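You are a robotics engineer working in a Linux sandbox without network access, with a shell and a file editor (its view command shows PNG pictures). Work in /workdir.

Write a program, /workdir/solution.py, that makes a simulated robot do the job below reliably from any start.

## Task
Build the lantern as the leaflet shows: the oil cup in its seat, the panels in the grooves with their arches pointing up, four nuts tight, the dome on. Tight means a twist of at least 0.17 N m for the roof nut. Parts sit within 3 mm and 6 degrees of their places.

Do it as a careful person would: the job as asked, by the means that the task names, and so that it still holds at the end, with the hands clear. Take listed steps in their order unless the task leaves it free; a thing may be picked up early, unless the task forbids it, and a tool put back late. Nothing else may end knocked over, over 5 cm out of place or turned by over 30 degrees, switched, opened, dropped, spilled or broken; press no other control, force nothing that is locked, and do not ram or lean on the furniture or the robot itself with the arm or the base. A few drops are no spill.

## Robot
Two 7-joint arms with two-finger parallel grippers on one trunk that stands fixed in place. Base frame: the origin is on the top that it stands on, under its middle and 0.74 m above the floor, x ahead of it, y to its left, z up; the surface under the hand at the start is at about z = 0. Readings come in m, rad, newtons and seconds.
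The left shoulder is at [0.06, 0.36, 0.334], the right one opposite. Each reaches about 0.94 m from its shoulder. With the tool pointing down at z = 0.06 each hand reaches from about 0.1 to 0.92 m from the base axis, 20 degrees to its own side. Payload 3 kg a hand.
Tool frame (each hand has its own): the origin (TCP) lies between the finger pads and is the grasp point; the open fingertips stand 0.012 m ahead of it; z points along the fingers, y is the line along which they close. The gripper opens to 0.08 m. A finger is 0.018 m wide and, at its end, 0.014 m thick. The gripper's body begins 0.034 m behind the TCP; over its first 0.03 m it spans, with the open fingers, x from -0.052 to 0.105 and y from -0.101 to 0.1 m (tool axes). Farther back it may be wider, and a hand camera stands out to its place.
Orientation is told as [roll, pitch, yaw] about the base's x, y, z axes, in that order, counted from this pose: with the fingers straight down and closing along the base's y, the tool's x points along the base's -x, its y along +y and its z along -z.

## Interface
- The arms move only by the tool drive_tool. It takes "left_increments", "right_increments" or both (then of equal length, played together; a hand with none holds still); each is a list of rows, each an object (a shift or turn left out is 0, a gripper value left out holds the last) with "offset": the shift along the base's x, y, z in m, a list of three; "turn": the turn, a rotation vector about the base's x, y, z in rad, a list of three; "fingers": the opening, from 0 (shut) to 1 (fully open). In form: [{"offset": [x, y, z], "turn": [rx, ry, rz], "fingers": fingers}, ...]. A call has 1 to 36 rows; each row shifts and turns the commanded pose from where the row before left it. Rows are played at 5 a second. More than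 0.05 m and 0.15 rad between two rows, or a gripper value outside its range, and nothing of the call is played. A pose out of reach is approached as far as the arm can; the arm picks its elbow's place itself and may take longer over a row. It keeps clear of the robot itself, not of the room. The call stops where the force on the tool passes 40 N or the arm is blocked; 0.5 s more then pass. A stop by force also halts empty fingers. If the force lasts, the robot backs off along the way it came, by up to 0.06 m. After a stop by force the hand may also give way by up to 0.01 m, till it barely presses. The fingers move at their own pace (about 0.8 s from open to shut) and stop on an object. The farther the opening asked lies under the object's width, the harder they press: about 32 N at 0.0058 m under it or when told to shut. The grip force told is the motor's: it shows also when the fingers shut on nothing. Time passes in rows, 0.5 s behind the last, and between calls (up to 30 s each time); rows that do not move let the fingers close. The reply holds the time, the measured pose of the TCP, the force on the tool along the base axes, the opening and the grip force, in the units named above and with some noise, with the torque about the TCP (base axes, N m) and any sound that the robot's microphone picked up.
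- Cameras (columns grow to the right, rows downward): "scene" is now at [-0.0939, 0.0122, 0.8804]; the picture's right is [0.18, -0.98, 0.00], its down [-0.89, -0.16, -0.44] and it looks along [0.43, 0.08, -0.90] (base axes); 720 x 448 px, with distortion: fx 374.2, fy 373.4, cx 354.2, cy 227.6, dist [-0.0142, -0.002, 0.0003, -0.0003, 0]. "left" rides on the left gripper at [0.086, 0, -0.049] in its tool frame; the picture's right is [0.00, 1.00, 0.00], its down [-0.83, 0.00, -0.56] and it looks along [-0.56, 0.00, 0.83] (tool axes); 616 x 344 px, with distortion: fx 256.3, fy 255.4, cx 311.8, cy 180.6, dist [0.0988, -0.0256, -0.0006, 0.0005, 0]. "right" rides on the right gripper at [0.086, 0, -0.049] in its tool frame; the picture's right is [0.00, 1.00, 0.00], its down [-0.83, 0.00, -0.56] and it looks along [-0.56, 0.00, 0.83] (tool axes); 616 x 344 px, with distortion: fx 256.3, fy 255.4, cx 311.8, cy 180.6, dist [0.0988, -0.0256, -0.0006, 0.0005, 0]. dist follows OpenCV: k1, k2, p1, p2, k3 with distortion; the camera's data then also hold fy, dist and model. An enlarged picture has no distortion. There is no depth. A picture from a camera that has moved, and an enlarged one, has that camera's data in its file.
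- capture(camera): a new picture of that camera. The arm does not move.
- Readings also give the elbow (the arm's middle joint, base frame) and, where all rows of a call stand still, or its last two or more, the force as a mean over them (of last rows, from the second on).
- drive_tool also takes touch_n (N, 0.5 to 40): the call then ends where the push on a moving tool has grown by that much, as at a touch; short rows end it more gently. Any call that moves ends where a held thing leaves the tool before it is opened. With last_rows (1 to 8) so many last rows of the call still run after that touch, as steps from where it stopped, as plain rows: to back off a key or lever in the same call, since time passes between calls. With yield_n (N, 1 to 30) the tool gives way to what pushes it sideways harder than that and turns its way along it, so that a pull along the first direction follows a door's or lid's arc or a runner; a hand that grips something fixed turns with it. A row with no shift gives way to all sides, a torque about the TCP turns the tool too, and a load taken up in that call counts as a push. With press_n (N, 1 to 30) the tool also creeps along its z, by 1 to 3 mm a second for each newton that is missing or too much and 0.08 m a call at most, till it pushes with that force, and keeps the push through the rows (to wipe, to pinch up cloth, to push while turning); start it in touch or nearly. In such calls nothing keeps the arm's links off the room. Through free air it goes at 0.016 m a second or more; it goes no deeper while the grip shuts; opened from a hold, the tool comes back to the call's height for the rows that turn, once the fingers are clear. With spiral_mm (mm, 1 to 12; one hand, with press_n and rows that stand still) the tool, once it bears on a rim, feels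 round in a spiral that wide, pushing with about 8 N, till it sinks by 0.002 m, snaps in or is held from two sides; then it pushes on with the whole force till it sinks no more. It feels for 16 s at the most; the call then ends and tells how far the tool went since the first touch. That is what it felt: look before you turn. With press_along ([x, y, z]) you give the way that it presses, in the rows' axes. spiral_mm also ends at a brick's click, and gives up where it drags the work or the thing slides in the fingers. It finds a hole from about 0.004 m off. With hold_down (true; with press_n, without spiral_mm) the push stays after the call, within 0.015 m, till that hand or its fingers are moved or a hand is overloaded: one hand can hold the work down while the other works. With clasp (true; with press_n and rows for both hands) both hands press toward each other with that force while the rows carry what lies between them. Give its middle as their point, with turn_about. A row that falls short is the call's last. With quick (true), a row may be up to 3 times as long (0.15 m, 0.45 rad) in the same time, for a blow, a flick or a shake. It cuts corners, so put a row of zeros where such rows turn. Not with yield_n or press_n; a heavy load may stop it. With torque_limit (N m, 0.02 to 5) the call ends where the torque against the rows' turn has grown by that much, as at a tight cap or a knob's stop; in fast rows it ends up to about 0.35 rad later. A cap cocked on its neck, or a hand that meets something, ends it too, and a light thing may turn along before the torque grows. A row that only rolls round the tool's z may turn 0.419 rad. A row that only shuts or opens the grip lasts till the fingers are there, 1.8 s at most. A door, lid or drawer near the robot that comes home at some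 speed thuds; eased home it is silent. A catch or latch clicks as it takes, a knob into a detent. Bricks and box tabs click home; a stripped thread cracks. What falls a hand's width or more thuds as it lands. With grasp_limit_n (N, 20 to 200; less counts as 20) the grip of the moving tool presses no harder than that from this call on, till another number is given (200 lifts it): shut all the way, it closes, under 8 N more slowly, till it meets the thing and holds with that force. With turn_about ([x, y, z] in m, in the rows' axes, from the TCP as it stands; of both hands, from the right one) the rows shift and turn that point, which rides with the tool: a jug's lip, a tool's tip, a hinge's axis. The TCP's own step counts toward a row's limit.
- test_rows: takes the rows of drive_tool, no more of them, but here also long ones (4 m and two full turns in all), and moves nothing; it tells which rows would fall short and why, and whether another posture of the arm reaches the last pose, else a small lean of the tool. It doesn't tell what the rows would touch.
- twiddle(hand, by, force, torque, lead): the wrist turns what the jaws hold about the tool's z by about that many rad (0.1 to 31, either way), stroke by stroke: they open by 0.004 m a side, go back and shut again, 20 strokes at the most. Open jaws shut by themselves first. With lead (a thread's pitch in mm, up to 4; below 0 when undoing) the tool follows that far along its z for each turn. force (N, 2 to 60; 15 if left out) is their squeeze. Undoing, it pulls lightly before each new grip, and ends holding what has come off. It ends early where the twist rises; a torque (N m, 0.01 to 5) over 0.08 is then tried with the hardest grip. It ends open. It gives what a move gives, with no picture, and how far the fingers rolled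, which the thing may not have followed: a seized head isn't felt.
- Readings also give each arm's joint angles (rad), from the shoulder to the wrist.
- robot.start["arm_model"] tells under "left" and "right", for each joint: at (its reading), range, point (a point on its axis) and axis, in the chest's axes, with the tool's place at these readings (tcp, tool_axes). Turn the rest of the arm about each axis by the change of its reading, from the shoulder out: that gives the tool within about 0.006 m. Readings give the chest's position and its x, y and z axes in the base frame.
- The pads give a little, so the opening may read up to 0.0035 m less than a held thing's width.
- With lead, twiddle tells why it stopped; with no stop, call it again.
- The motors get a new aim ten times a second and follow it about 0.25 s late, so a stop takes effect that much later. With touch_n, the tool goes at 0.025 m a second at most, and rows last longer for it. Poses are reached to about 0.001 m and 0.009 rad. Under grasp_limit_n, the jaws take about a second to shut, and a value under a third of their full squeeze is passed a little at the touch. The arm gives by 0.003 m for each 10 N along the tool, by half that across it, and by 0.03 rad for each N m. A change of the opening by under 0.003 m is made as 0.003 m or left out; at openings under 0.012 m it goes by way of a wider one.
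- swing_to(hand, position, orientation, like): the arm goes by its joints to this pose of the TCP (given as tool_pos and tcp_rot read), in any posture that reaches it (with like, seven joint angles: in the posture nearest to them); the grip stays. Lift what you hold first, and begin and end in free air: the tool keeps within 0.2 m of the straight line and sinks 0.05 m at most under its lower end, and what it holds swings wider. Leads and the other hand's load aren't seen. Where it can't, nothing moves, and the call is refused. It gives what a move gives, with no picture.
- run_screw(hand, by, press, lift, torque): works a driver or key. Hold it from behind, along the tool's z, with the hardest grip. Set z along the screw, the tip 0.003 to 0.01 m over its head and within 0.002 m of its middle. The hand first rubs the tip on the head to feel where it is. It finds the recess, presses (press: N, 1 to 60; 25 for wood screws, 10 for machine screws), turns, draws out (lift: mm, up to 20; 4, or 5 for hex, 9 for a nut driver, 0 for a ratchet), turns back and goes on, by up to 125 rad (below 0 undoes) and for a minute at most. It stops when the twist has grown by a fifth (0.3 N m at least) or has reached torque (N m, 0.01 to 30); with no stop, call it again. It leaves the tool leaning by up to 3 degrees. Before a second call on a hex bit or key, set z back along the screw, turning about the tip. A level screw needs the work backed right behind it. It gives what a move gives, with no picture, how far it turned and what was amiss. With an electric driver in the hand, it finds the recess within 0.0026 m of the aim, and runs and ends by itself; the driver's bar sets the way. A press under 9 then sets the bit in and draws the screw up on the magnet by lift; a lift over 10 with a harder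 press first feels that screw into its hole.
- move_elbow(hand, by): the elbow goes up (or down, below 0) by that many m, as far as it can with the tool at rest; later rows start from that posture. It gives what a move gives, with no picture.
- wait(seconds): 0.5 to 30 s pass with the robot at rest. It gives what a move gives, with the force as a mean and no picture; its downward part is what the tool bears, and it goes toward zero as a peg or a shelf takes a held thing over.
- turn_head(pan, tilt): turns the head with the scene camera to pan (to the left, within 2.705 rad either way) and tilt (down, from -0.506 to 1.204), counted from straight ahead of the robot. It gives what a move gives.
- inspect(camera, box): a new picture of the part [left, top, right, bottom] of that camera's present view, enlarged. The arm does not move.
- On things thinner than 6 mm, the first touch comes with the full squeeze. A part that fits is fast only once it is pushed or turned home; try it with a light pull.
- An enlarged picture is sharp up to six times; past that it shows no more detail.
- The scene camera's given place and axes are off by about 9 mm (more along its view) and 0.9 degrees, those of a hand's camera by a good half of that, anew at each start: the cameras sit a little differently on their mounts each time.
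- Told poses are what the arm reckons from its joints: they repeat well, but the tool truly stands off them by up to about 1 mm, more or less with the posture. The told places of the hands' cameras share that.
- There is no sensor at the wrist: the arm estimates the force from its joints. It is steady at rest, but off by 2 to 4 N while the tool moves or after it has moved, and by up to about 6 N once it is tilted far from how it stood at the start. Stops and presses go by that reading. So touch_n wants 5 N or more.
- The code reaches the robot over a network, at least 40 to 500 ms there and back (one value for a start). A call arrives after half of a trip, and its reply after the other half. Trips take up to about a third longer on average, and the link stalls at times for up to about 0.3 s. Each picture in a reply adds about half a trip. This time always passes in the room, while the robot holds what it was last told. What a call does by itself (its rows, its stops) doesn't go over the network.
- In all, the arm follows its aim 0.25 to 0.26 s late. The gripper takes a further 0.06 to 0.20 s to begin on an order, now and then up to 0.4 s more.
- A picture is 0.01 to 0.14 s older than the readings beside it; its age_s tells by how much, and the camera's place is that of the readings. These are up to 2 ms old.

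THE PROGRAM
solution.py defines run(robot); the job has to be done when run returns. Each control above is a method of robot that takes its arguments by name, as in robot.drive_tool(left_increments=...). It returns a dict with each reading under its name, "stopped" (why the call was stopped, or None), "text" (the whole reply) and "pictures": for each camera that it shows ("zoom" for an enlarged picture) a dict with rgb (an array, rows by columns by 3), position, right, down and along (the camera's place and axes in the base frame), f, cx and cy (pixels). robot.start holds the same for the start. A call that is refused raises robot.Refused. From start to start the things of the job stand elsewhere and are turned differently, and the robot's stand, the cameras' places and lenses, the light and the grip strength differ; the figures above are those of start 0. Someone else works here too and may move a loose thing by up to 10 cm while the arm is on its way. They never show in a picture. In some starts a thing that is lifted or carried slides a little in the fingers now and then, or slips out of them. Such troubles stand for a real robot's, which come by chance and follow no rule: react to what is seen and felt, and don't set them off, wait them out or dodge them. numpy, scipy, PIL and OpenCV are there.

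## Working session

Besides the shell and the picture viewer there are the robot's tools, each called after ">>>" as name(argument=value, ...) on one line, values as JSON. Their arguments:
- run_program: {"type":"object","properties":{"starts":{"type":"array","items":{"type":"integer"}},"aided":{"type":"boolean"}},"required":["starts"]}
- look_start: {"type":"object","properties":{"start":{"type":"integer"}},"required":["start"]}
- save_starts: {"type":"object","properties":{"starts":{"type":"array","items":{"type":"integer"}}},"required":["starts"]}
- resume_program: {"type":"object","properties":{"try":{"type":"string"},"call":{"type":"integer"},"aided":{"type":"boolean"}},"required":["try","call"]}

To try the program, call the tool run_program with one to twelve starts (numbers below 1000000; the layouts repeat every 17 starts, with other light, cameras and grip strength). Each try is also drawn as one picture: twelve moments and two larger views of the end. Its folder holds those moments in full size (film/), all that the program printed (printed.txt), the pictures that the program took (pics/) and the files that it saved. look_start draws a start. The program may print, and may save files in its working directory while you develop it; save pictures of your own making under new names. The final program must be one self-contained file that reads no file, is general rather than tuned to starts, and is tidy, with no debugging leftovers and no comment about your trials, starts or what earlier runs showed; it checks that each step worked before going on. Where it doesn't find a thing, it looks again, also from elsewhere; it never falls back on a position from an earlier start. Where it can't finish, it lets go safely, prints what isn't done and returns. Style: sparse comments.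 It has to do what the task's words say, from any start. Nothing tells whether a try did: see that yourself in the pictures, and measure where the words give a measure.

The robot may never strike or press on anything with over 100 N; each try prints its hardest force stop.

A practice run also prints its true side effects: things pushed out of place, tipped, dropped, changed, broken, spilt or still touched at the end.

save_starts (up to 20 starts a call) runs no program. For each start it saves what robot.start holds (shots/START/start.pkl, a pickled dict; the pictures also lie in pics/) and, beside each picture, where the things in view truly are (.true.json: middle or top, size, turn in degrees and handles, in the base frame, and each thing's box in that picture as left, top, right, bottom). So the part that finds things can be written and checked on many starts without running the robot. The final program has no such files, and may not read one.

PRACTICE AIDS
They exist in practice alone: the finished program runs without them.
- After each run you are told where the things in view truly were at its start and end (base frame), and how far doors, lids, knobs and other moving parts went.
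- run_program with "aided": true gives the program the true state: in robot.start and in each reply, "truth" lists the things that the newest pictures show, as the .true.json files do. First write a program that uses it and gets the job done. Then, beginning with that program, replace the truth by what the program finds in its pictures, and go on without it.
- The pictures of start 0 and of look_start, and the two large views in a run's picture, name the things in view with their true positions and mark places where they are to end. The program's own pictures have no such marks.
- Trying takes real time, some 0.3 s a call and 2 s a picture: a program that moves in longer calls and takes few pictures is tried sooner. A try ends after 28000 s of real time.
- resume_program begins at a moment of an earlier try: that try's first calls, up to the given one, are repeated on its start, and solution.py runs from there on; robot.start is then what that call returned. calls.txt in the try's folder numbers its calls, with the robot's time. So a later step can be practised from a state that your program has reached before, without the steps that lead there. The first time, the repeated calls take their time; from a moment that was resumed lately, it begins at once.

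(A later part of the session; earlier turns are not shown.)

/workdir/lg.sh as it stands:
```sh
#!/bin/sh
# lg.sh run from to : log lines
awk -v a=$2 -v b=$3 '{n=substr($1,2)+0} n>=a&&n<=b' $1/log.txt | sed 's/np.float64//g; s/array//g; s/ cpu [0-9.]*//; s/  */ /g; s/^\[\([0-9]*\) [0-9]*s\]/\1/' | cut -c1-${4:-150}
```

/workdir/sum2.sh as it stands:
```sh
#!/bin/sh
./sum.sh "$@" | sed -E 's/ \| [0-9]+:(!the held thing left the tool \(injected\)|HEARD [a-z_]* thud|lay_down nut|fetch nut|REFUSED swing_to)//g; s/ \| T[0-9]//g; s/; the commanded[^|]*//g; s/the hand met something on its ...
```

>>> run_program(starts=[120,116,110,108,121,117,107,123,113,109,114,122], aided=true)

```text
start 120: the program ran to its end; ended at 1533 s after 757 calls; force stops 0; side effects: none; picture: runs/053_start120/film.png
truly, at the start (base frame, m): lantern base middle [0.611, 0.323, 0.009], turned -41.0 degrees; oil cup middle [0.39, 0.227, 0.013], turned 31.0 degrees; lantern roof middle [0.424, 0.047, 0.009], turned -91.0 degrees; pierced panel middle [0.325, 0.388, 0.052], turned -58.0 degrees; pierced panel middle [0.359, 0.409, 0.052], turned -58.0 degrees; pierced panel middle [0.393, 0.43, 0.052], turned -58.0 degrees; pierced panel middle [0.427, 0.451, 0.052], turned -58.0 degrees; lantern dome middle [0.5, 0.173, 0.039], turned -172.0 degrees; roof nut middle [0.46, -0.103, 0.012], turned -175.0 degrees; roof nut middle [0.274, 0.168, 0.012], turned 99.0 degrees; roof nut middle [0.22, 0.192, 0.012], turned 13.0 degrees; roof nut middle [0.087, 0.101, 0.012], turned -175.0 degrees; panel rack middle [0.374, 0.419, 0.011], turned -58.0 degrees; lantern leaflet middle [0.622, -0.238, 0.133], turned -92.0 degrees
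truly, at the end (base frame, m): lantern base middle [0.493, 0.268, 0.009], turned -37.0 degrees; oil cup middle [0.493, 0.269, 0.026], turned -97.0 degrees; lantern roof middle [0.493, 0.268, 0.114], turned 53.0 degrees; grooved post middle [0.485, 0.325, 0.06], turned -131.0 degrees; pierced panel middle [0.46, 0.293, 0.059], turned -127.0 degrees; grooved post middle [0.5, 0.21, 0.06], turned 49.0 degrees; pierced panel middle [0.525, 0.243, 0.059], turned 53.0 degrees; pierced panel middle [0.518, 0.301, 0.059], turned -36.0 degrees; grooved post middle [0.435, 0.26, 0.06], turned -41.0 degrees; pierced panel middle [0.468, 0.235, 0.059], turned -37.0 degrees; lantern dome middle [0.493, 0.268, 0.155], turned 91.0 degrees; roof nut middle [0.485, 0.325, 0.125], turned 92.0 degrees; roof nut middle [0.55, 0.276, 0.125], turned 104.0 degrees; roof nut middle [0.435, 0.26, 0.125], turned -28.0 degrees; roof nut middle [0.5, 0.21, 0.125], turned -172.0 degrees

start 116: the program ran to its end; ended at 2308 s after 926 calls; force stops 1, the hardest at 40 N; side effects: none; picture: runs/053_start116/film.png
truly, at the start (base frame, m): lantern base middle [0.183, -0.181, 0.009], turned -144.0 degrees; oil cup middle [0.434, -0.272, 0.013], turned 2.0 degrees; lantern roof middle [0.479, -0.1, 0.009], turned -152.0 degrees; grooved post middle [0.142, 0.188, 0.064], turned -78.0 degrees; pierced panel middle [0.486, 0.052, 0.052], turned -90.0 degrees; grooved post middle [0.153, 0.137, 0.064], turned -78.0 degrees; pierced panel middle [0.526, 0.052, 0.052], turned -90.0 degrees; grooved post middle [0.164, 0.086, 0.064], turned -78.0 degrees; pierced panel middle [0.566, 0.052, 0.052], turned -90.0 degrees; grooved post middle [0.175, 0.036, 0.064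], turned -78.0 degrees; pierced panel middle [0.606, 0.051, 0.052], turned -90.0 degrees; lantern dome middle [0.478, -0.358, 0.039], turned 13.0 degrees; roof nut middle [0.641, -0.202, 0.012], turned 175.0 degrees; roof nut middle [0.354, -0.248, 0.012], turned 54.0 degrees; roof nut middle [0.343, -0.165, 0.012], turned 12.0 degrees; roof nut middle [0.334, -0.51, 0.012], turned 137.0 degrees
truly, at the end (base frame, m): lantern base middle [0.278, -0.08, 0.009], turned -150.0 degrees; lantern roof middle [0.277, -0.079, 0.114], turned -60.0 degrees; grooved post middle [0.222, -0.065, 0.06], turned -64.0 degrees; pierced panel middle [0.313, -0.059, 0.059], turned 121.0 degrees; grooved post middle [0.293, -0.024, 0.06], turned -153.0 degrees; pierced panel middle [0.299, -0.115, 0.059], turned 30.0 degrees; grooved post middle [0.334, -0.094, 0.06], turned 116.0 degrees; pierced panel middle [0.258, -0.044, 0.059], turned -150.0 degrees; grooved post middle [0.263, -0.135, 0.06], turned 27.0 degrees; pierced panel middle [0.242, -0.1, 0.059], turned -59.0 degrees; lantern dome middle [0.277, -0.078, 0.155], turned -17.0 degrees; roof nut middle [0.264, -0.135, 0.126], turned 176.0 degrees; roof nut middle [0.222, -0.065, 0.125], turned -19.0 degrees; roof nut middle [0.293, -0.024, 0.125], turned -46.0 degrees; roof nut middle [0.334, -0.094, 0.125], turned -4.0 degrees

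start 110: the program ran to its end; ended at 1833 s after 781 calls; force stops 0; side effects: none; picture: runs/053_start110/film.png
truly, at the start (base frame, m): lantern base middle [0.354, 0.011, 0.009], turned -28.0 degrees; lantern roof middle [0.596, -0.147, 0.009], turned 100.0 degrees; grooved post middle [0.212, 0.265, 0.064], turned -120.0 degrees; pierced panel middle [0.344, 0.226, 0.052], turned -94.0 degrees; grooved post middle [0.186, 0.221, 0.064], turned -120.0 degrees; pierced panel middle [0.384, 0.223, 0.052], turned -94.0 degrees; grooved post middle [0.16, 0.176, 0.064], turned -120.0 degrees; pierced panel middle [0.424, 0.221, 0.052], turned -94.0 degrees; grooved post middle [0.134, 0.131, 0.064], turned -120.0 degrees; pierced panel middle [0.463, 0.218, 0.052], turned -94.0 degrees; lantern dome middle [0.279, -0.246, 0.039], turned 98.0 degrees; roof nut middle [0.383, -0.407, 0.012], turned -91.0 degrees; roof nut middle [0.367, -0.463, 0.012], turned -60.0 degrees; roof nut middle [0.193, -0.229, 0.012], turned -176.0 degrees; roof nut middle [0.485, -0.141, 0.012], turned -72.0 degrees; lantern leaflet middle [0.547, -0.489, 0.133], turned -83.0 degrees
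truly, at the end (base frame, m): lantern base middle [0.353, 0.012, 0.009], turned -26.0 degrees; lantern roof middle [0.353, 0.011, 0.114], turned -26.0 degrees; grooved post middle [0.334, 0.066, 0.06], turned -120.0 degrees; grooved post middle [0.372, -0.043, 0.06], turned 60.0 degrees; grooved post middle [0.299, -0.007, 0.06], turned -30.0 degrees; pierced panel middle [0.316, 0.029, 0.059], turned -115.0 degrees; pierced panel middle [0.335, -0.025, 0.059], turned -25.0 degrees; lantern dome middle [0.352, 0.011, 0.155], turned 178.0 degrees; roof nut middle [0.408, 0.03, 0.125], turned -109.0 degrees; roof nut middle [0.299, -0.007, 0.126], turned 68.0 degrees; roof nut middle [0.372, -0.043, 0.125], turned -78.0 degrees; roof nut middle [0.334, 0.066, 0.125], turned -151.0 degrees

start 108: the program ran to its end; ended at 2012 s after 960 calls; force stops 0; side effects: none; picture: runs/053_start108/film.png
truly, at the start (base frame, m): lantern base middle [0.467, 0.321, 0.009], turned 147.0 degrees; oil cup middle [0.407, -0.131, 0.013], turned 87.0 degrees; lantern roof middle [0.351, 0.092, 0.009], turned -42.0 degrees; pierced panel middle [0.317, 0.542, 0.052], turned -117.0 degrees; pierced panel middle [0.353, 0.524, 0.052], turned -117.0 degrees; grooved post middle [0.222, 0.584, 0.064], turned -78.0 degrees; pierced panel middle [0.388, 0.506, 0.052], turned -117.0 degrees; grooved post middle [0.233, 0.533, 0.064], turned -78.0 degrees; pierced panel middle [0.424, 0.488, 0.052], turned -117.0 degrees; lantern dome middle [0.147, 0.161, 0.039], turned -93.0 degrees; roof nut middle [0.31, 0.256, 0.012], turned -145.0 degrees; roof nut middle [0.524, 0.147, 0.012], turned 39.0 degrees; roof nut middle [0.168, 0.273, 0.012], turned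 17.0 degrees; roof nut middle [0.201, 0.09, 0.012], turned 125.0 degrees; lantern leaflet middle [0.573, -0.124, 0.133], turned -88.0 degrees; panel rack middle [0.369, 0.516, 0.011], turned -117.0 degrees
truly, at the end (base frame, m): lantern base middle [0.467, 0.322, 0.009], turned 148.0 degrees; oil cup middle [0.467, 0.322, 0.026], turned -95.0 degrees; lantern roof middle [0.467, 0.321, 0.114], turned -32.0 degrees; grooved post middle [0.455, 0.379, 0.06], turned -126.0 degrees; pierced panel middle [0.49, 0.357, 0.059], turned 148.0 degrees; grooved post middle [0.524, 0.335, 0.06], turned 144.0 degrees; pierced panel middle [0.502, 0.3, 0.059], turned -122.0 degrees; grooved post middle [0.48, 0.266, 0.06], turned 54.0 degrees; pierced panel middle [0.446, 0.288, 0.059], turned 148.0 degrees; grooved post middle [0.411, 0.309, 0.06], turned -36.0 degrees; pierced panel middle [0.432, 0.344, 0.059], turned -122.0 degrees; lantern dome middle [0.467, 0.322, 0.155], turned 160.0 degrees; roof nut middle [0.524, 0.335, 0.125], turned -160.0 degrees; roof nut middle [0.455, 0.379, 0.125], turned -130.0 degrees; roof nut middle [0.411, 0.309, 0.125], turned -65.0 degrees; roof nut middle [0.48, 0.266, 0.125], turned -145.0 degrees

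start 121: the program ran to its end; ended at 1615 s after 702 calls; force stops 0; side effects: none; picture: runs/053_start121/film.png
truly, at the start (base frame, m): lantern base middle [0.37, 0.021, 0.009], turned -120.0 degrees; oil cup middle [0.232, 0.004, 0.013], turned -139.0 degrees; lantern roof middle [0.147, -0.131, 0.009], turned 147.0 degrees; grooved post middle [0.207, 0.276, 0.064], turned -87.0 degrees; pierced panel middle [0.399, 0.226, 0.052], turned -101.0 degrees; grooved post middle [0.21, 0.224, 0.064], turned -87.0 degrees; pierced panel middle [0.438, 0.219, 0.052], turned -101.0 degrees; grooved post middle [0.213, 0.172, 0.064], turned -87.0 degrees; pierced panel middle [0.478, 0.211, 0.052], turned -101.0 degrees; grooved post middle [0.215, 0.12, 0.064], turned -87.0 degrees; pierced panel middle [0.517, 0.203, 0.052], turned -101.0 degrees; lantern dome middle [0.261, -0.355, 0.039], turned 115.0 degrees; roof nut middle [0.439, -0.155, 0.012], turned -175.0 degrees; roof nut middle [0.375, -0.227, 0.012], turned 148.0 degrees; roof nut middle [0.25, -0.445, 0.012], turned -139.0 degrees; roof nut middle [0.259, -0.171, 0.012], turned -44.0 degrees
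truly, at the end (base frame, m): lantern base middle [0.37, 0.021, 0.009], turned -120.0 degrees; lantern roof middle [0.37, 0.022, 0.114], turned 150.0 degrees; grooved post middle [0.355, 0.077, 0.06], turned -124.0 degrees; pierced panel middle [0.35, -0.014, 0.059], turned 150.0 degrees; grooved post middle [0.385, -0.035, 0.06], turned 56.0 degrees; pierced panel middle [0.335, 0.042, 0.059], turned -119.0 degrees; grooved post middle [0.426, 0.036, 0.06], turned 146.0 degrees; pierced panel middle [0.406, 0.001, 0.059], turned -119.0 degrees; grooved post middle [0.314, 0.006, 0.06], turned -34.0 degrees; pierced panel middle [0.391, 0.057, 0.059], turned -29.0 degrees; lantern dome middle [0.37, 0.022, 0.155], turned 116.0 degrees; roof nut middle [0.314, 0.006, 0.125], turned 95.0 degrees; roof nut middle [0.385, -0.035, 0.125], turned -165.0 degrees; roof nut middle [0.426, 0.036, 0.125], turned 97.0 degrees; roof nut middle [0.355, 0.077, 0.125], turned 38.0 degrees

start 117: the program ran to its end; ended at 1814 s after 707 calls; force stops 0; side effects: none; picture: runs/053_start117/film.png
truly, at the start (base frame, m): lantern base middle [0.293, 0.132, 0.009], turned 10.0 degrees; oil cup middle [0.248, -0.086, 0.013], turned 48.0 degrees; lantern roof middle [0.435, -0.057, 0.009], turned 77.0 degrees; grooved post middle [0.273, 0.396, 0.064], turned -101.0 degrees; pierced panel middle [0.461, 0.39, 0.052], turned -98.0 degrees; grooved post middle [0.263, 0.345, 0.064], turned -101.0 degrees; pierced panel middle [0.501, 0.384, 0.052], turned -98.0 degrees; grooved post middle [0.253, 0.294, 0.064], turned -101.0 degrees; pierced panel middle [0.541, 0.379, 0.052], turned -98.0 degrees; grooved post middle [0.243, 0.243, 0.064],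 turned -101.0 degrees; pierced panel middle [0.58, 0.373, 0.052], turned -98.0 degrees; lantern dome middle [0.415, -0.308, 0.039], turned 165.0 degrees; roof nut middle [0.329, -0.168, 0.012], turned 11.0 degrees; roof nut middle [0.399, -0.205, 0.012], turned -77.0 degrees; roof nut middle [0.433, 0.16, 0.012], turned 38.0 degrees; roof nut middle [0.474, -0.234, 0.012], turned 74.0 degrees
truly, at the end (base frame, m): lantern base middle [0.292, 0.132, 0.009], turned 12.0 degrees; oil cup middle [0.293, 0.132, 0.026], turned 15.0 degrees; lantern roof middle [0.293, 0.132, 0.114], turned 102.0 degrees; grooved post middle [0.341, 0.101, 0.06], turned 99.0 degrees; pierced panel middle [0.301, 0.092, 0.059], turned -167.0 degrees; pierced panel middle [0.333, 0.14, 0.059], turned 102.0 degrees; grooved post middle [0.244, 0.163, 0.06], turned -81.0 degrees; pierced panel middle [0.252, 0.123, 0.059], turned 103.0 degrees; grooved post middle [0.261, 0.083, 0.06], turned 9.0 degrees; pierced panel middle [0.284, 0.172, 0.059], turned 13.0 degrees; lantern dome middle [0.293, 0.131, 0.155], turned -168.0 degrees; roof nut middle [0.244, 0.163, 0.125], turned -141.0 degrees; roof nut middle [0.261, 0.083, 0.126], turned -91.0 degrees; roof nut middle [0.341, 0.101, 0.125], turned 39.0 degrees; roof nut middle [0.324, 0.181, 0.125], turned -41.0 degrees

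start 107: the program ran to its end; ended at 1622 s after 737 calls; force stops 0; side effects: none; picture: runs/053_start107/film.png
truly, at the start (base frame, m): lantern base middle [0.376, -0.107, 0.009], turned 178.0 degrees; oil cup middle [0.197, -0.096, 0.013], turned -85.0 degrees; lantern roof middle [0.548, -0.047, 0.009], turned -95.0 degrees; grooved post middle [0.242, 0.28, 0.064], turned -119.0 degrees; pierced panel middle [0.471, 0.125, 0.052], turned -74.0 degrees; grooved post middle [0.216, 0.234, 0.064], turned -119.0 degrees; pierced panel middle [0.509, 0.136, 0.052], turned -74.0 degrees; grooved post middle [0.191, 0.189, 0.064], turned -119.0 degrees; pierced panel middle [0.547, 0.147, 0.052], turned -74.0 degrees; grooved post middle [0.166, 0.143, 0.064], turned -119.0 degrees; pierced panel middle [0.586, 0.159, 0.052], turned -74.0 degrees; lantern dome middle [0.305, -0.319, 0.039], turned 112.0 degrees; roof nut middle [0.254, -0.408, 0.012], turned -40.0 degrees; roof nut middle [0.456, -0.311, 0.012], turned 172.0 degrees; roof nut middle [0.248, -0.173, 0.012], turned -165.0 degrees; roof nut middle [0.3, -0.204, 0.012], turned 79.0 degrees
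truly, at the end (base frame, m): lantern base middle [0.375, -0.107, 0.009], turned 180.0 degrees; lantern roof middle [0.375, -0.107, 0.114], turned -179.0 degrees; grooved post middle [0.417, -0.066, 0.06], turned 176.0 degrees; pierced panel middle [0.376, -0.148, 0.059], turned 0.0 degrees; grooved post middle [0.335, -0.066, 0.06], turned -91.0 degrees; pierced panel middle [0.334, -0.107, 0.059], turned -90.0 degrees; grooved post middle [0.416, -0.148, 0.06], turned 87.0 degrees; pierced panel middle [0.376, -0.066, 0.059], turned 1.0 degrees; grooved post middle [0.335, -0.148, 0.06], turned -3.0 degrees; pierced panel middle [0.417, -0.107, 0.059], turned -90.0 degrees; lantern dome middle [0.375, -0.107, 0.155], turned 82.0 degrees; roof nut middle [0.416, -0.148, 0.125], turned 158.0 degrees; roof nut middle [0.417, -0.066, 0.125], turned -18.0 degrees; roof nut middle [0.335, -0.067, 0.126], turned 42.0 degrees; roof nut middle [0.335, -0.148, 0.126], turned 5.0 degrees

start 123: the program ran to its end; ended at 1494 s after 722 calls; force stops 0; side effects: none; picture: runs/053_start123/film.png
truly, at the start (base frame, m): lantern base middle [0.302, 0.08, 0.009], turned -31.0 degrees; oil cup middle [0.405, -0.207, 0.013], turned 143.0 degrees; lantern roof middle [0.333, -0.1, 0.009], turned -173.0 degrees; grooved post middle [0.264, 0.371, 0.064], turned -114.0 degrees; pierced panel middle [0.466, 0.288, 0.052], turned -104.0 degrees; grooved post middle [0.243, 0.323, 0.064], turned -114.0 degrees; pierced panel middle [0.505, 0.279, 0.052], turned -104.0 degrees; grooved post middle [0.223, 0.275, 0.064], turned -114.0 degrees; pierced panel middle [0.544, 0.269, 0.052], turned -104.0 degrees; grooved post middle [0.202, 0.228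, 0.064], turned -114.0 degrees; pierced panel middle [0.583, 0.26, 0.052], turned -104.0 degrees; lantern dome middle [0.533, 0.002, 0.039], turned -57.0 degrees; roof nut middle [0.322, -0.227, 0.012], turned 19.0 degrees; roof nut middle [0.402, -0.391, 0.012], turned -52.0 degrees; roof nut middle [0.232, -0.091, 0.012], turned 19.0 degrees; roof nut middle [0.179, 0.044, 0.012], turned -130.0 degrees
truly, at the end (base frame, m): lantern base middle [0.302, 0.08, 0.009], turned -31.0 degrees; lantern roof middle [0.302, 0.08, 0.114], turned 60.0 degrees; grooved post middle [0.288, 0.136, 0.06], turned -125.0 degrees; pierced panel middle [0.266, 0.101, 0.059], turned 60.0 degrees; grooved post middle [0.316, 0.024, 0.06], turned 56.0 degrees; pierced panel middle [0.323, 0.115, 0.059], turned 150.0 degrees; grooved post middle [0.358, 0.094, 0.06], turned 146.0 degrees; pierced panel middle [0.281, 0.044, 0.059], turned 149.0 degrees; grooved post middle [0.246, 0.066, 0.06], turned -35.0 degrees; pierced panel middle [0.337, 0.059, 0.059], turned -120.0 degrees; lantern dome middle [0.302, 0.08, 0.155], turned 138.0 degrees; roof nut middle [0.246, 0.066, 0.125], turned 40.0 degrees; roof nut middle [0.288, 0.136, 0.125], turned -109.0 degrees; roof nut middle [0.358, 0.094, 0.125], turned -127.0 degrees; roof nut middle [0.316, 0.024, 0.125], turned -5.0 degrees

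start 113: the program ran to its end; ended at 1229 s after 773 calls; force stops 0; side effects: none; picture: runs/053_start113/film.png
truly, at the start (base frame, m): lantern base middle [0.45, 0.021, 0.009], turned -126.0 degrees; oil cup middle [0.26, -0.09, 0.013], turned -122.0 degrees; lantern roof middle [0.464, -0.188, 0.009], turned -85.0 degrees; grooved post middle [0.249, 0.3, 0.064], turned -125.0 degrees; pierced panel middle [0.375, 0.223, 0.052], turned -107.0 degrees; grooved post middle [0.219, 0.258, 0.064], turned -125.0 degrees; pierced panel middle [0.413, 0.212, 0.052], turned -107.0 degrees; grooved post middle [0.19, 0.215, 0.064], turned -125.0 degrees; pierced panel middle [0.451, 0.2, 0.052], turned -107.0 degrees; grooved post middle [0.16, 0.172, 0.064], turned -125.0 degrees; pierced panel middle [0.49, 0.188, 0.052], turned -107.0 degrees; lantern dome middle [0.355, -0.403, 0.039], turned 165.0 degrees; roof nut middle [0.211, -0.325, 0.012], turned 178.0 degrees; roof nut middle [0.312, -0.186, 0.012], turned -77.0 degrees; roof nut middle [0.348, -0.278, 0.012], turned 53.0 degrees; roof nut middle [0.166, -0.064, 0.012], turned -168.0 degrees
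truly, at the end (base frame, m): lantern base middle [0.45, 0.021, 0.009], turned -126.0 degrees; oil cup middle [0.451, 0.021, 0.026], turned 80.0 degrees; lantern roof middle [0.464, -0.188, 0.009], turned -85.0 degrees; grooved post middle [0.51, 0.029, 0.06], turned 144.0 degrees; pierced panel middle [0.476, 0.055, 0.059], turned 144.0 degrees; grooved post middle [0.396, 0.012, 0.02], turned -13.0 degrees; pierced panel middle [0.486, -0.004, 0.058], turned -125.0 degrees; grooved post middle [0.442, 0.079, 0.06], turned -126.0 degrees; pierced panel middle [0.442, 0.028, 0.051], turned 76.0 degrees; grooved post middle [0.463, -0.038, 0.06], turned 54.0 degrees; pierced panel middle [0.427, -0.007, 0.067], turned 134.0 degrees; lantern dome middle [0.355, -0.403, 0.039], turned 165.0 degrees; roof nut middle [0.521, 0.402, 0.017], turned 30.0 degrees; roof nut middle [0.322, -0.182, 0.017], turned -30.0 degrees; roof nut middle [0.221, -0.001, 0.017], turned -30.0 degrees; roof nut middle [0.602, -0.118, 0.017], turned 91.0 degrees
[769] not finished: too many troubles in one step
[773] not done: a post is not in its place
[773] not done: a post is not in its place
[773] not done: a post is not in its place
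[773] not done: a roof is not in its place
[773] not done: a nut is not in its place
[773] not done: a nut is not in its place
[773] not done: a nut is not in its place
[773] not done: a nut is not in its place
[773] not done: a dome is not in its place

start 109: the program ran to its end; ended at 1512 s after 758 calls; force stops 0; side effects: none; picture: runs/053_start109/film.png
truly, at the start (base frame, m): lantern base middle [0.402, -0.268, 0.009], turned -106.0 degrees; oil cup middle [0.463, -0.407, 0.013], turned -37.0 degrees; lantern roof middle [0.43, 0.043, 0.009], turned -112.0 degrees; grooved post middle [0.289, 0.308, 0.064], turned -106.0 degrees; pierced panel middle [0.42, 0.242, 0.052], turned -73.0 degrees; grooved post middle [0.274, 0.258, 0.064], turned -106.0 degrees; pierced panel middle [0.458, 0.254, 0.052], turned -73.0 degrees; grooved post middle [0.26, 0.208, 0.064], turned -106.0 degrees; pierced panel middle [0.497, 0.266, 0.052], turned -73.0 degrees; grooved post middle [0.246, 0.158, 0.064], turned -106.0 degrees; pierced panel middle [0.535, 0.277, 0.052], turned -73.0 degrees; lantern dome middle [0.295, -0.407, 0.039], turned -87.0 degrees; roof nut middle [0.288, -0.306, 0.012], turned 149.0 degrees; roof nut middle [0.381, -0.141, 0.012], turned -82.0 degrees; roof nut middle [0.17, -0.241, 0.012], turned -80.0 degrees; roof nut middle [0.235, -0.174, 0.012], turned 89.0 degrees
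truly, at the end (base frame, m): lantern base middle [0.402, -0.268, 0.009], turned -106.0 degrees; lantern roof middle [0.403, -0.267, 0.114], turned -15.0 degrees; grooved post middle [0.374, -0.218, 0.06], turned -109.0 degrees; pierced panel middle [0.363, -0.256, 0.059], turned -105.0 degrees; grooved post middle [0.351, -0.297, 0.06], turned -19.0 degrees; pierced panel middle [0.391, -0.308, 0.059], turned 166.0 degrees; lantern dome middle [0.403, -0.268, 0.155], turned -73.0 degrees; roof nut middle [0.351, -0.297, 0.126], turned 13.0 degrees; roof nut middle [0.431, -0.317, 0.126], turned -153.0 degrees; roof nut middle [0.374, -0.217, 0.125], turned 82.0 degrees; roof nut middle [0.453, -0.24, 0.126], turned 113.0 degrees

start 114: the program ran to its end; ended at 1603 s after 725 calls; force stops 0; side effects: none; picture: runs/053_start114/film.png
truly, at the start (base frame, m): lantern base middle [0.29, 0.02, 0.009], turned -161.0 degrees; oil cup middle [0.455, -0.103, 0.013], turned 20.0 degrees; lantern roof middle [0.295, -0.197, 0.009], turned -91.0 degrees; grooved post middle [0.233, 0.319, 0.064], turned -94.0 degrees; pierced panel middle [0.409, 0.232, 0.052], turned -86.0 degrees; grooved post middle [0.229, 0.267, 0.064], turned -94.0 degrees; pierced panel middle [0.449, 0.234, 0.052], turned -86.0 degrees; grooved post middle [0.226, 0.215, 0.064], turned -94.0 degrees; pierced panel middle [0.488, 0.237, 0.052], turned -86.0 degrees; grooved post middle [0.222, 0.163, 0.064], turned -94.0 degrees; pierced panel middle [0.528, 0.239, 0.052], turned -86.0 degrees; lantern dome middle [0.312, -0.366, 0.039], turned -36.0 degrees; roof nut middle [0.397, -0.292, 0.012], turned -127.0 degrees; roof nut middle [0.444, -0.194,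 0.012], turned 118.0 degrees; roof nut middle [0.34, -0.416, 0.012], turned -99.0 degrees; roof nut middle [0.452, -0.329, 0.012], turned -81.0 degrees
truly, at the end (base frame, m): lantern base middle [0.29, 0.021, 0.009], turned -162.0 degrees; oil cup middle [0.29, 0.022, 0.026], turned 113.0 degrees; lantern roof middle [0.29, 0.021, 0.114], turned 109.0 degrees; grooved post middle [0.237, 0.047, 0.06], turned -74.0 degrees; pierced panel middle [0.251, 0.008, 0.059], turned -71.0 degrees; grooved post middle [0.341, -0.005, 0.06], turned 105.0 degrees; pierced panel middle [0.277, 0.06, 0.059], turned 19.0 degrees; pierced panel middle [0.303, -0.018, 0.059], turned -162.0 degrees; grooved post middle [0.263, -0.03, 0.06], turned 15.0 degrees; pierced panel middle [0.329, 0.034, 0.059], turned -72.0 degrees; lantern dome middle [0.29, 0.021, 0.155], turned -152.0 degrees; roof nut middle [0.237, 0.047, 0.126], turned -59.0 degrees; roof nut middle [0.264, -0.03, 0.126], turned 18.0 degrees; roof nut middle [0.341, -0.005, 0.125], turned 72.0 degrees; roof nut middle [0.316, 0.073, 0.125], turned -130.0 degrees

start 122: the program ran to its end; ended at 1595 s after 795 calls; force stops 0; side effects: none; picture: runs/053_start122/film.png
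truly, at the start (base frame, m): lantern base middle [0.314, 0.006, 0.009], turned 80.0 degrees; oil cup middle [0.253, -0.341, 0.013], turned 7.0 degrees; lantern roof middle [0.534, -0.056, 0.009], turned -90.0 degrees; grooved post middle [0.231, 0.311, 0.064], turned -112.0 degrees; pierced panel middle [0.302, 0.27, 0.052], turned -91.0 degrees; grooved post middle [0.211, 0.262, 0.064], turned -112.0 degrees; pierced panel middle [0.342, 0.27, 0.052], turned -91.0 degrees; grooved post middle [0.192, 0.214, 0.064], turned -112.0 degrees; pierced panel middle [0.382, 0.269, 0.052], turned -91.0 degrees; grooved post middle [0.172, 0.166, 0.064], turned -112.0 degrees; pierced panel middle [0.422, 0.269, 0.052], turned -91.0 degrees; lantern dome middle [0.439, -0.507, 0.039], turned 62.0 degrees; roof nut middle [0.472, -0.418, 0.012], turned -160.0 degrees; roof nut middle [0.271, -0.201, 0.012], turned 26.0 degrees; roof nut middle [0.397, -0.161, 0.012], turned 119.0 degrees; roof nut middle [0.358, -0.229, 0.012], turned 151.0 degrees
truly, at the end (base frame, m): lantern base middle [0.315, 0.007, 0.009], turned 81.0 degrees; lantern roof middle [0.315, 0.006, 0.114], turned -9.0 degrees; grooved post middle [0.28, 0.053, 0.06], turned -102.0 degrees; pierced panel middle [0.274, 0.013, 0.059], turned -98.0 degrees; grooved post middle [0.268, -0.027, 0.06], turned -12.0 degrees; pierced panel middle [0.321, 0.047, 0.059], turned -8.0 degrees; lantern dome middle [0.316, 0.007, 0.155], turned 42.0 degrees; roof nut middle [0.349, -0.04, 0.126], turned -59.0 degrees; roof nut middle [0.362, 0.041, 0.125], turned -69.0 degrees; roof nut middle [0.269, -0.027, 0.126], turned 98.0 degrees; roof nut middle [0.28, 0.053, 0.126], turned -154.0 degrees
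```

```bash
cd /workdir; ./sum2.sh runs/053_start* 2>/dev/null | cut -c1-260 | head -70
```

```text
== runs/053_start107
43:lay_down nut | 447:!the roof is not where it was | 450:seek roof | 737:END cpu 178.96410527
== runs/053_start108
37:lay_down nut | 81:seek nut | 121:seek nut | 217:!stopped in row 2 (left hand): the held thing left the tool | 222:seek nut | 614:!stopped (left hand): the held thing left the tool | 619:seek nut | 699:!stopped (right hand): the held thing left the tool | 70
== runs/053_start109
23:lay_down nut | 46:seek nut | 163:!the nut is not where it was | 166:seek nut | 755:END cpu 207.83990856
== runs/053_start110
51:lay_down nut | 96:seek nut | 138:seek nut | 158:!the nut is not where it was | 161:seek nut | 781:END cpu 222.448436111
== runs/053_start113
26:lay_down nut | 91:!the nut is not where it was | 94:seek nut | 262:post 10.3 | felt -0.7 | 281:!stopped in row 4 (right hand): the held thing left the tool | 286:seek post | 304:doubt_posts | 304:straighten post | 353:post 22.9 | felt 20.6 | 354:post 20.6 |
== runs/053_start114
66:lay_down nut | 87:seek nut | 725:END cpu 167.279721148
== runs/053_start116
26:drag | 34:STOP drive_tool stopped in row 3 (left hand): the force on the tool passed its limit at 40 | 45:!the nut is not where it was | 48:seek nut | 94:!met the nut | 120:seek nut | 507:nut 7.1 | 671:STOP twiddle the jaws are shut, and hold nothingtwiddle
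== runs/053_start117
43:lay_down nut | 85:seek nut | 707:END cpu 180.624428388
== runs/053_start120
59:drag | 245:post 10.5 | felt -1.7 | 246:post -1.7 | 756:END cpu 255.602556003
== runs/053_start121
41:lay_down nut | 64:seek nut | 542:nut 7.2 | 702:END cpu 175.427640295
== runs/053_start122
36:!stopped (right hand): the held thing left the tool | 41:seek nut | 153:!stopped (left hand): the held thing left the tool | 158:seek nut | 316:!stopped in row 4 (right hand): the held thing left the tool | 321:seek post | 361:post 10.0 | felt -0.8 | 371:!t
== runs/053_start123
22:lay_down nut | 722:END cpu 157.880762436
```

View /workdir/runs/053_start113/film.png

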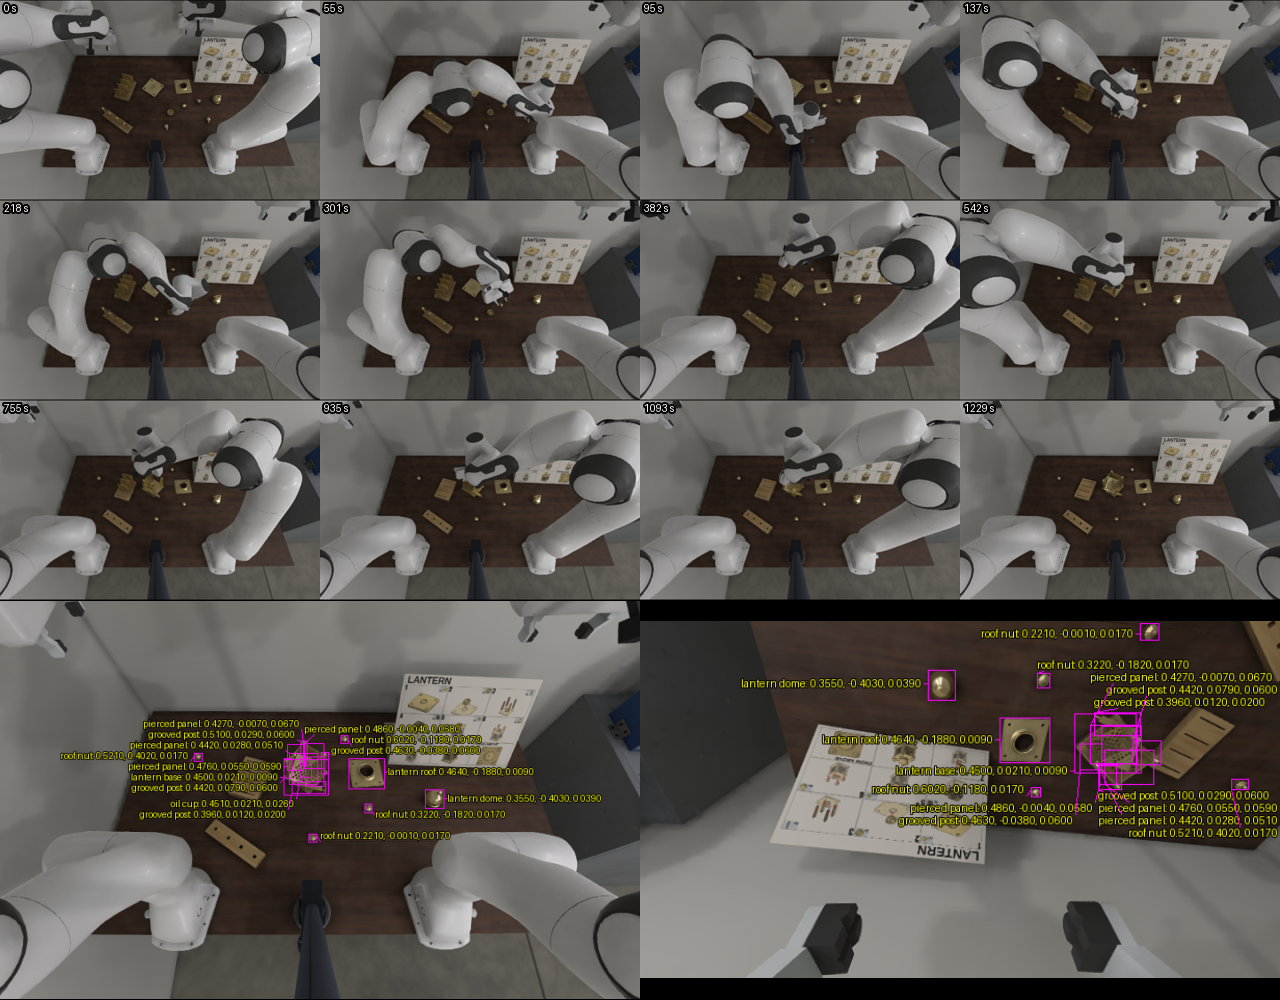

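```bash
cd /workdir && ./sum2.sh runs/053_start113 | cut -c1-2500; ./lg.sh runs/053_start113 276 380 150 | grep -v "fit v.* nut\|merit" | head -120
```

```text
== runs/053_start113
26:lay_down nut | 91:!the nut is not where it was | 94:seek nut | 262:post 10.3 | felt -0.7 | 281:!stopped in row 4 (right hand): the held thing left the tool | 286:seek post | 304:doubt_posts | 304:straighten post | 353:post 22.9 | felt 20.6 | 354:post 20.6 | 361:post 20.7 | felt 10.2 | 362:post 10.2 | 371:post 10.5 | felt 9.3 | 372:post 9.3 | 374:!the post does not go into its place | 537:doubt_posts | 537:straighten post | 570:!the fingers did not close well on the stud | 573:straighten post | 588:!the fingers did not close well on the stud | 591:straighten post | 606:!the fingers did not close well on the stud | 609:straighten post | 624:!the fingers did not close well on the stud | 627:straighten post | 642:!the fingers did not close well on the stud | 645:straighten post | 660:!the fingers did not close well on the stud | 663:straighten post | 678:!the fingers did not close well on the stud | 681:straighten post | 696:!the fingers did not close well on the stud | 699:straighten post | 714:!the fingers did not close well on the stud | 717:straighten post | 733:!the fingers did not close well on the stud | 736:straighten post | 751:!the fingers did not close well on the stud | 754:straighten post | 769:!the fingers did not close well on the stud | 769:not finished: too many troubles in one step | 773:not done: a post is not in its place | 773:not done: a roof is not in its place | 773:not done: a nut is not in its place | 773:not done: a dome is not in its place | 773:END cpu 185.177419816
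279 insert right post 
280 fit v280 post* 0.92 mv [ 0.3 -0.3 -0. ] [-0.1 -0.2 -0. ] err [ 0. -0. -0.1] 0.4 tilt 0.2/1
280 fit v280 post* 0.89 mv [ 0. -0. 3.] [-0. 0. 0.] err [-0. 0.2 -0.1] 0.4 tilt 0.1/1
280 fit v280 post* 0.92 mv [ 0.3 -0.3 -0. ] [-0.1 -0.2 -0. ] err [ 0. -0. -0.1] 0.4 tilt 0.2/1
280 fit v280 post* 0.72 mv [ 0. -0. 4.6] [-0. 0. 0.] err [-0. 0.2 -6.5] 0.4 tilt 0.1/1
280 fit v280 post* 0.74 mv [-0. -0.1 -0. ] [ 0. -0. -0.] err [-0.1 0.1 -6.5] 0.4 tilt 0.1/1
280 fit v280 post* 0.57 mv [-0. -0. 2.8] [-0. 0. 0.] err [ -0. 0.2 -16.3] 0.4 tilt 0.1/1
280 fit v280 post* 0.59 mv [ 0.1 -0.2 -0. ] [-0.1 -0.1 -0. ] err [ -0. 0. -16.3] 0.4 tilt 0.0/1
280 fit v280 post* 0.89 mv [ 0.1 -0.1 0. ] [-0. 0. 0.] err [ 0.1 0.1 -0.1] 0.4 tilt 0.1/1
280 fit v280 post* 0.92 mv [ 0.2 -0.3 -0. ] [-0.1 -0.2 -0. ] err [ 0.1 -0.1 -0.1] 0.4 tilt 0.1/1
280 fit v280 base 0.82 mv [ 0.1 -0.6 0. ] [ 0. 0. -0.1] err [0.5 0.5 0. ] 0.2 tilt 0.0/0
280 fit v280 base 0.82 mv [ 0.1 -0.7 0. ] [ 0. 0. -0.1] err [0.5 0.4 0. ] 0.1 tilt 0.0/0
281 STOP drive_tool stopped in row 4 (right hand): the held thing left the tool; the commanded pose is now the measured one
281 ## trouble: stopped in row 4 (right hand): the held thing left the tool; the commanded pose is now the measured one
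281 recover post
286 seek post
304 fit v300 base 0.44 mv [-0.1 -1.5 0. ] [0. 0. 0.] err [ 0.4 -1. 0. ] 0.1 tilt 0.0/0
304 fit v300 base 0.49 mv [-0.3 -0.2 0. ] [ 0. 0. -0.4] err [ 0.1 -1.2 0. ] -0.3 tilt 0.0/0
304 fit v302 base 0.53 mv [-1.7 0.3 0. ] [0. 0. 0.] err [-1.1 0.7 0. ] 0.1 tilt 0.0/0
304 fit v302 base 0.55 mv [-0.1 -0.2 0. ] [0. 0. 0.6] err [-1.2 0.5 0. ] 0.7 tilt 0.0/0
304 fit v304 base 0.67 mv [-2.6 -1. 0. ] [0. 0. 0.] err [-2.1 -0.6 0. ] 0.1 tilt 0.0/0
304 fit v304 base 0.68 mv [-0. -0. -0.] [0. 0. 0.3] err [-2.1 -0.6 0. ] 0.4 tilt 0.0/0
304 fit v300 roof 0.67 mv [-0.3 -0.8 0. ] [0. 0. 0.] err [-0.6 -0.3 0. ] 0.1 tilt 0.0/0
304 fit v300 roof 0.67 mv [-0. 0. 0.] [0. 0. 0.1] err [-0.6 -0.3 0. ] 0.2 tilt 0.0/0
304 fit v302 roof 0.67 mv [-0.7 1.1 0. ] [0. 0. 0.] err [-1. 1.5 0. ] 0.1 tilt 0.0/0
304 fit v302 roof 0.67 mv [-0. 0. 0.] [ 0. 0. -0.] err [-1. 1.6 0. ] 0.0 tilt 0.0/0
304 fit v304 roof 0.66 mv [-1.4 0.3 0. ] [0. 0. 0.] err [-1.7 0.8 0. ] 0.1 tilt 0.0/0
304 fit v304 roof 0.66 mv [-0. -0. 0.] [ 0. 0. -0.] err [-1.8 0.8 0. ] 0.1 tilt 0.0/0
304 fit v300 post 0.68 mv [ 0. -0.4 0. ] [ 0.9 -0.2 -0.9] err [-0.4 -0.8 -0.5] -0.8 tilt 1.0/0
304 fit v300 post 0.68 mv [0.1 0.2 0. ] [ 1.3 -0.3 -1.2] err [-0.4 -0.5 -0.5] -1.1 tilt 1.3/0
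304 fit v300 post 0.34 mv [-0.9 -1.7 -0. ] [ 0.8 -0.1 2.4] err [ 1.2 1.7 -0.5] 2.5 tilt 0.8/5
304 fit v300 post 0.75 mv [-0.5 -0.7 -0. ] [ 4. -2.3 0.4] err [-0.5 -0.5 -0.7] 0.5 tilt 4.6/5
304 doubt_posts
304 candidates (([ 0.41, -0.06, 0.01]), [300, 302, 304])
304 ## votes [ 0.01 -0.03]
304 straighten post
307 fit v307 base 0.58 mv [ 0.4 -1.6 0. ] [0. 0. 0.1] err [ 0.9 -1.1 0. ] 0.2 tilt 0.0/0
307 fit v307 base 0.58 mv [ 0.4 -1.6 0. ] [0. 0. 0.2] err [ 0.9 -1.2 0. ] 0.3 tilt 0.0/0
320 straighten post
322 fit v322 base 0.67 mv [-2.7 0.6 0. ] [ 0. 0. -0.1] err [-1.8 -0.5 0. ] 0.2 tilt 0.0/0
322 fit v322 base 0.69 mv [-2.7 0.7 -0. ] [ 0. 0. -0.1] err [-1.8 -0.5 0. ] 0.2 tilt 0.0/0
335 choose ('post', 2.02, 'left', ([ 1.25, 0.17, -0.21, 2.23, -0.75, 1.24, -0.74]), 'pinch 0 tilt 47')
335 approach post 
337 fit v337 post 0.31 mv [-3.9 3.9 0. ] [0. 0. 2.9] err [-8.9 -5.9 7.8] 2.6 tilt 46.5/46
337 fit v337 post 0.27 mv [ 4.1 14.9 0.2] [ 0. -0. 2.9] err [-0.9 5.1 7.9] 2.6 tilt 46.5/46
339 fit v339 post 0.43 mv [-0.8 -0.7 0.6] [-0. 0. 0.9] err [-9.1 -7. 8.3] 3.6 tilt 46.5/46
339 fit v339 post 0.42 mv [-0.9 -0.8 0.5] [0. 0. 0.9] err [-9.2 -7.1 8.2] 3.6 tilt 46.5/46
339 ## votes [0.02 0. ]
339 take post 
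346 insert left post 
347 fit v347 post* 0.57 mv [0.1 0.2 0. ] [ 0.1 -0.1 0. ] err [-1.8 -1.1 13. ] -0.5 tilt 0.2/6
347 fit v347 post* 0.53 mv [ 0. 0. -4.2] [-0. -0. 0.] err [-1.8 -1.2 5.8] -0.5 tilt 0.1/6
347 fit v347 post* 0.54 mv [0.2 0.2 0. ] [ 0.1 -0.2 -0. ] err [-1.8 -1. 5.8] -0.5 tilt 0.3/6
347 fit v347 post* 0.51 mv [ 0. -0. -3.9] [-0. -0. 0.] err [-1.8 -1.2 -1.9] -0.5 tilt 0.1/6
347 fit v347 post* 0.51 mv [0. 0.1 0. ] [ 0. -0. -0.] err [-1.8 -1.1 -1.9] -0.5 tilt 0.1/6
347 fit v347 post* 0.53 mv [0. 0. 0.5] [-0. -0. 0.] err [-1.8 -1.2 -5.5] -0.5 tilt 0.1/6
347 fit v347 post* 0.54 mv [-0.1 0. -0. ] [-0. 0. -0.] err [-1.8 -1.1 -5.5] -0.5 tilt 0.1/6
347 fit v347 post* 0.58 mv [ 1. 1.3 -0. ] [-0. -0. 0.] err [-0.8 0.2 13. ] -0.5 tilt 0.1/6
347 fit v347 post* 0.57 mv [-0. -0.1 -0. ] [-0. 0. 0.] err [-0.8 0.1 13. ] -0.5 tilt 0.1/6
347 fit v347 base 0.79 mv [2.1 1.5 0. ] [0. 0. 0.1] err [0.3 0.9 0. ] 0.3 tilt 0.0/0
347 fit v347 base 0.80 mv [ 2.1 1.5 -0. ] [0. 0. 0.] err [0.3 0.9 0. ] 0.2 tilt 0.0/0
350 fit v350 post* 0.63 mv [-0.6 -0.8 -0. ] [-0.5 0.4 0. ] err [-1.4 -1.4 12.6] -0.1 tilt 0.7/6
350 fit v350 post* 0.52 mv [ 0. -0. -4.2] [-0. 0. -0.] err [-1.2 -1.1 5.4] -0.1 tilt 0.1/6
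350 fit v350 post* 0.53 mv [0. 0. 0.] [-0. -0.1 0. ] err [-1.2 -1.1 5.4] -0.1 tilt 0.2/6
350 fit v350 post* 0.51 mv [ 0. -0. -1.5] [-0. 0. -0.] err [-1.2 -1.1 0.1] -0.1 tilt 0.1/6
350 fit v350 post* 0.55 mv [-0.4 -0.7 -0. ] [-0.4 0.2 -0. ] err [-1.4 -1.4 0.1] -0.1 tilt 0.5/6
350 fit v350 post* 0.57 mv [-0. 0. 0.5] [-0. 0. -0.] err [-1.2 -1.1 -5.9] -0.1 tilt 0.1/6
350 fit v350 post* 0.57 mv [-0.2 -0.2 -0. ] [-0.1 0.1 0. ] err [-1.3 -1.2 -5.9] -0.1 tilt 0.2/6
350 fit v350 post* 0.58 mv [-0.1 -0.1 0. ] [-0. 0. -0.] err [-1.3 -1.2 12.6] -0.1 tilt 0.1/6
350 fit v350 post* 0.62 mv [-0.5 -0.6 -0. ] [-0.4 0.3 0. ] err [-1.5 -1.4 12.6] -0.1 tilt 0.6/6
350 fit v350 base 0.62 mv [-0.4 -0.2 0. ] [ 0. 0. -0.2] err [-0.1 0.7 0. ] 0.0 tilt 0.0/0
350 fit v350 base 0.62 mv [-0.4 -0.2 0. ] [ 0. 0. -0.2] err [-0.1 0.7 0. ] -0.0 tilt 0.0/0
351 fit v351 post* 0.56 mv [-0.1 -0. 0. ] [ 0. 0.1 -0. ] err [-1.4 -1.4 12.6] -0.1 tilt 0.7/6
351 fit v351 base 0.57 mv [ 0.3 -0.3 0. ] [0. 0. 0.1] err [0.3 0.4 0. ] 0.1 tilt 0.0/0
353 ## post left [ 0.3 -0. 22.9] [-1.4 0.8 -1.4]
354 ## post felt [ 0.1 1.2 20.6] [-2.5 -0.4 5.1]
354 ## post left [ 0.1 1.2 20.6] [-2.5 -0.4 5.1]
358 fit v358 post* 0.66 mv [-0.2 -0.6 0. ] [-0.4 0.1 0. ] err [-2.8 -1.5 10. ] 0.2 tilt 0.8/6
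358 fit v358 post* 0.62 mv [ 0. -0. -3.8] [0. 0. 0.] err [-2.7 -1.2 3.2] 0.2 tilt 0.4/6
358 fit v358 post* 0.65 mv [ 0.2 -0.3 0. ] [-0.2 -0.2 -0. ] err [-2.7 -1.3 3.2] 0.2 tilt 0.6/6
358 fit v358 post* 0.54 mv [ 0. -0. -1.4] [0. 0. 0.] err [-2.7 -1.2 -2.4] 0.2 tilt 0.4/6
358 fit v358 post* 0.66 mv [-0.5 -1.2 0. ] [-0.7 0.2 -0. ] err [-2.9 -1.8 -2.4] 0.1 tilt 1.1/6
358 fit v358 post* 0.57 mv [-0. 0. 2.3] [0. 0. 0.] err [-2.7 -1.2 -6.7] 0.2 tilt 0.4/6
358 fit v358 post* 0.64 mv [-0.7 -1.5 0. ] [-0.8 0.3 0. ] err [-3. -1.9 -6.7] 0.2 tilt 1.3/6
358 fit v358 post* 0.63 mv [-0. -0. 0.] [0. 0. 0.] err [-2.7 -1.2 10. ] 0.2 tilt 0.4/6
358 fit v358 post* 0.66 mv [-0.2 -0.6 0. ] [-0.4 0.1 0. ] err [-2.8 -1.5 10. ] 0.2 tilt 0.8/6
358 fit v358 base 0.63 mv [-0.2 0.2 0. ] [ 0. 0. -0.2] err [0.1 0.6 0. ] -0.1 tilt 0.0/0
358 fit v358 base 0.62 mv [-0.2 0.2 -0. ] [ 0. 0. -0.2] err [0.1 0.6 0. ] -0.1 tilt 0.0/0
359 fit v359 post* 0.56 mv [ 0.2 0. -0. ] [ 0. -0.1 -0. ] err [-2.7 -1.4 10. ] 0.2 tilt 0.7/6
359 fit v359 base 0.56 mv [-0.6 -0.1 0. ] [0. 0. 0.1] err [-0.5 0.6 0. ] 0.0 tilt 0.0/0
361 ## post left [ 0.7 -0.6 20.7] [-2.1 1.9 -1. ]
362 STOP drive_tool stopped in row 3 (left hand): it sank and bears again, or is held from two sides; the commanded pose is now the measured one
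362 ## post felt [ 1.2 -0.5 10.2] [-0.7 1.2 0.4]
362 ## post left [ 1.2 -0.5 10.2] [-0.7 1.2 0.4]
366 fit v366 post* 0.65 mv [-0. 0. 0.] [-0. 0. -0.] err [-2.4 -2.4 9.8] 0.0 tilt 0.1/5
366 fit v366 post* 0.59 mv [ 0. -0. -3.6] [-0. -0. 0.] err [-2.4 -2.4 3.2] 0.0 tilt 0.1/5
366 fit v366 post* 0.63 mv [0.7 0.8 0. ] [ 0.4 -0.4 0. ] err [-2.1 -2. 3.2] 0.0 tilt 0.7/5
366 fit v366 post* 0.66 mv [ 0. -0. -2.5] [-0. -0. 0.] err [-2.4 -2.4 -3.7] 0.0 tilt 0.1/5
366 fit v366 post* 0.66 mv [-0. -0.1 -0. ] [-0.1 -0. 0. ] err [-2.4 -2.4 -3.7] 0.0 tilt 0.2/5
366 fit v366 post* 0.61 mv [-0. 0. 2.5] [-0. -0. 0.] err [-2.4 -2.4 -6.7] 0.0 tilt 0.1/5
366 fit v366 post* 0.62 mv [0.6 0.8 0. ] [ 0.4 -0.3 0. ] err [-2.1 -2. -6.7] 0.1 tilt 0.6/5
366 fit v366 post* 0.64 mv [ 0.2 0.3 -0. ] [-0. -0. 0.] err [-2.2 -2.1 9.8] 0.0 tilt 0.1/5
366 fit v366 post* 0.66 mv [-0.2 -0.2 -0. ] [-0.2 0.1 0. ] err [-2.2 -2.1 9.8] 0.0 tilt 0.2/5
366 fit v366 base 0.65 mv [ 0.7 -0.2 0. ] [0. 0. 0.] err [0.2 0.4 0. ] 0.1 tilt 0.0/0
366 fit v366 base 0.65 mv [ 0.7 -0.2 0. ] [0. 0. 0.] err [0.2 0.4 0. ] 0.1 tilt 0.0/0
367 fit v367 post* 0.56 mv [-0.1 0. -0. ] [ 0.1 0.2 -0. ] err [-2.4 -2.4 9.8] -0.0 tilt 0.0/5
367 fit v367 base 0.59 mv [ 0.3 -0.3 0. ] [0. 0. 0.2] err [0.4 0.1 0. ] 0.2 tilt 0.0/0
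371 ## post left [-0.1 0.2 10.5] [-3.3 -1.7 -1.3]
372 ## post felt [ 0.9 -0.8 9.3] [-1.7 1.3 4.6]
372 ## post left [ 0.9 -0.8 9.3] [-1.7 1.3 4.6]
374 ## trouble: the post does not go into its place
374 recover post
380 insert left post 
```

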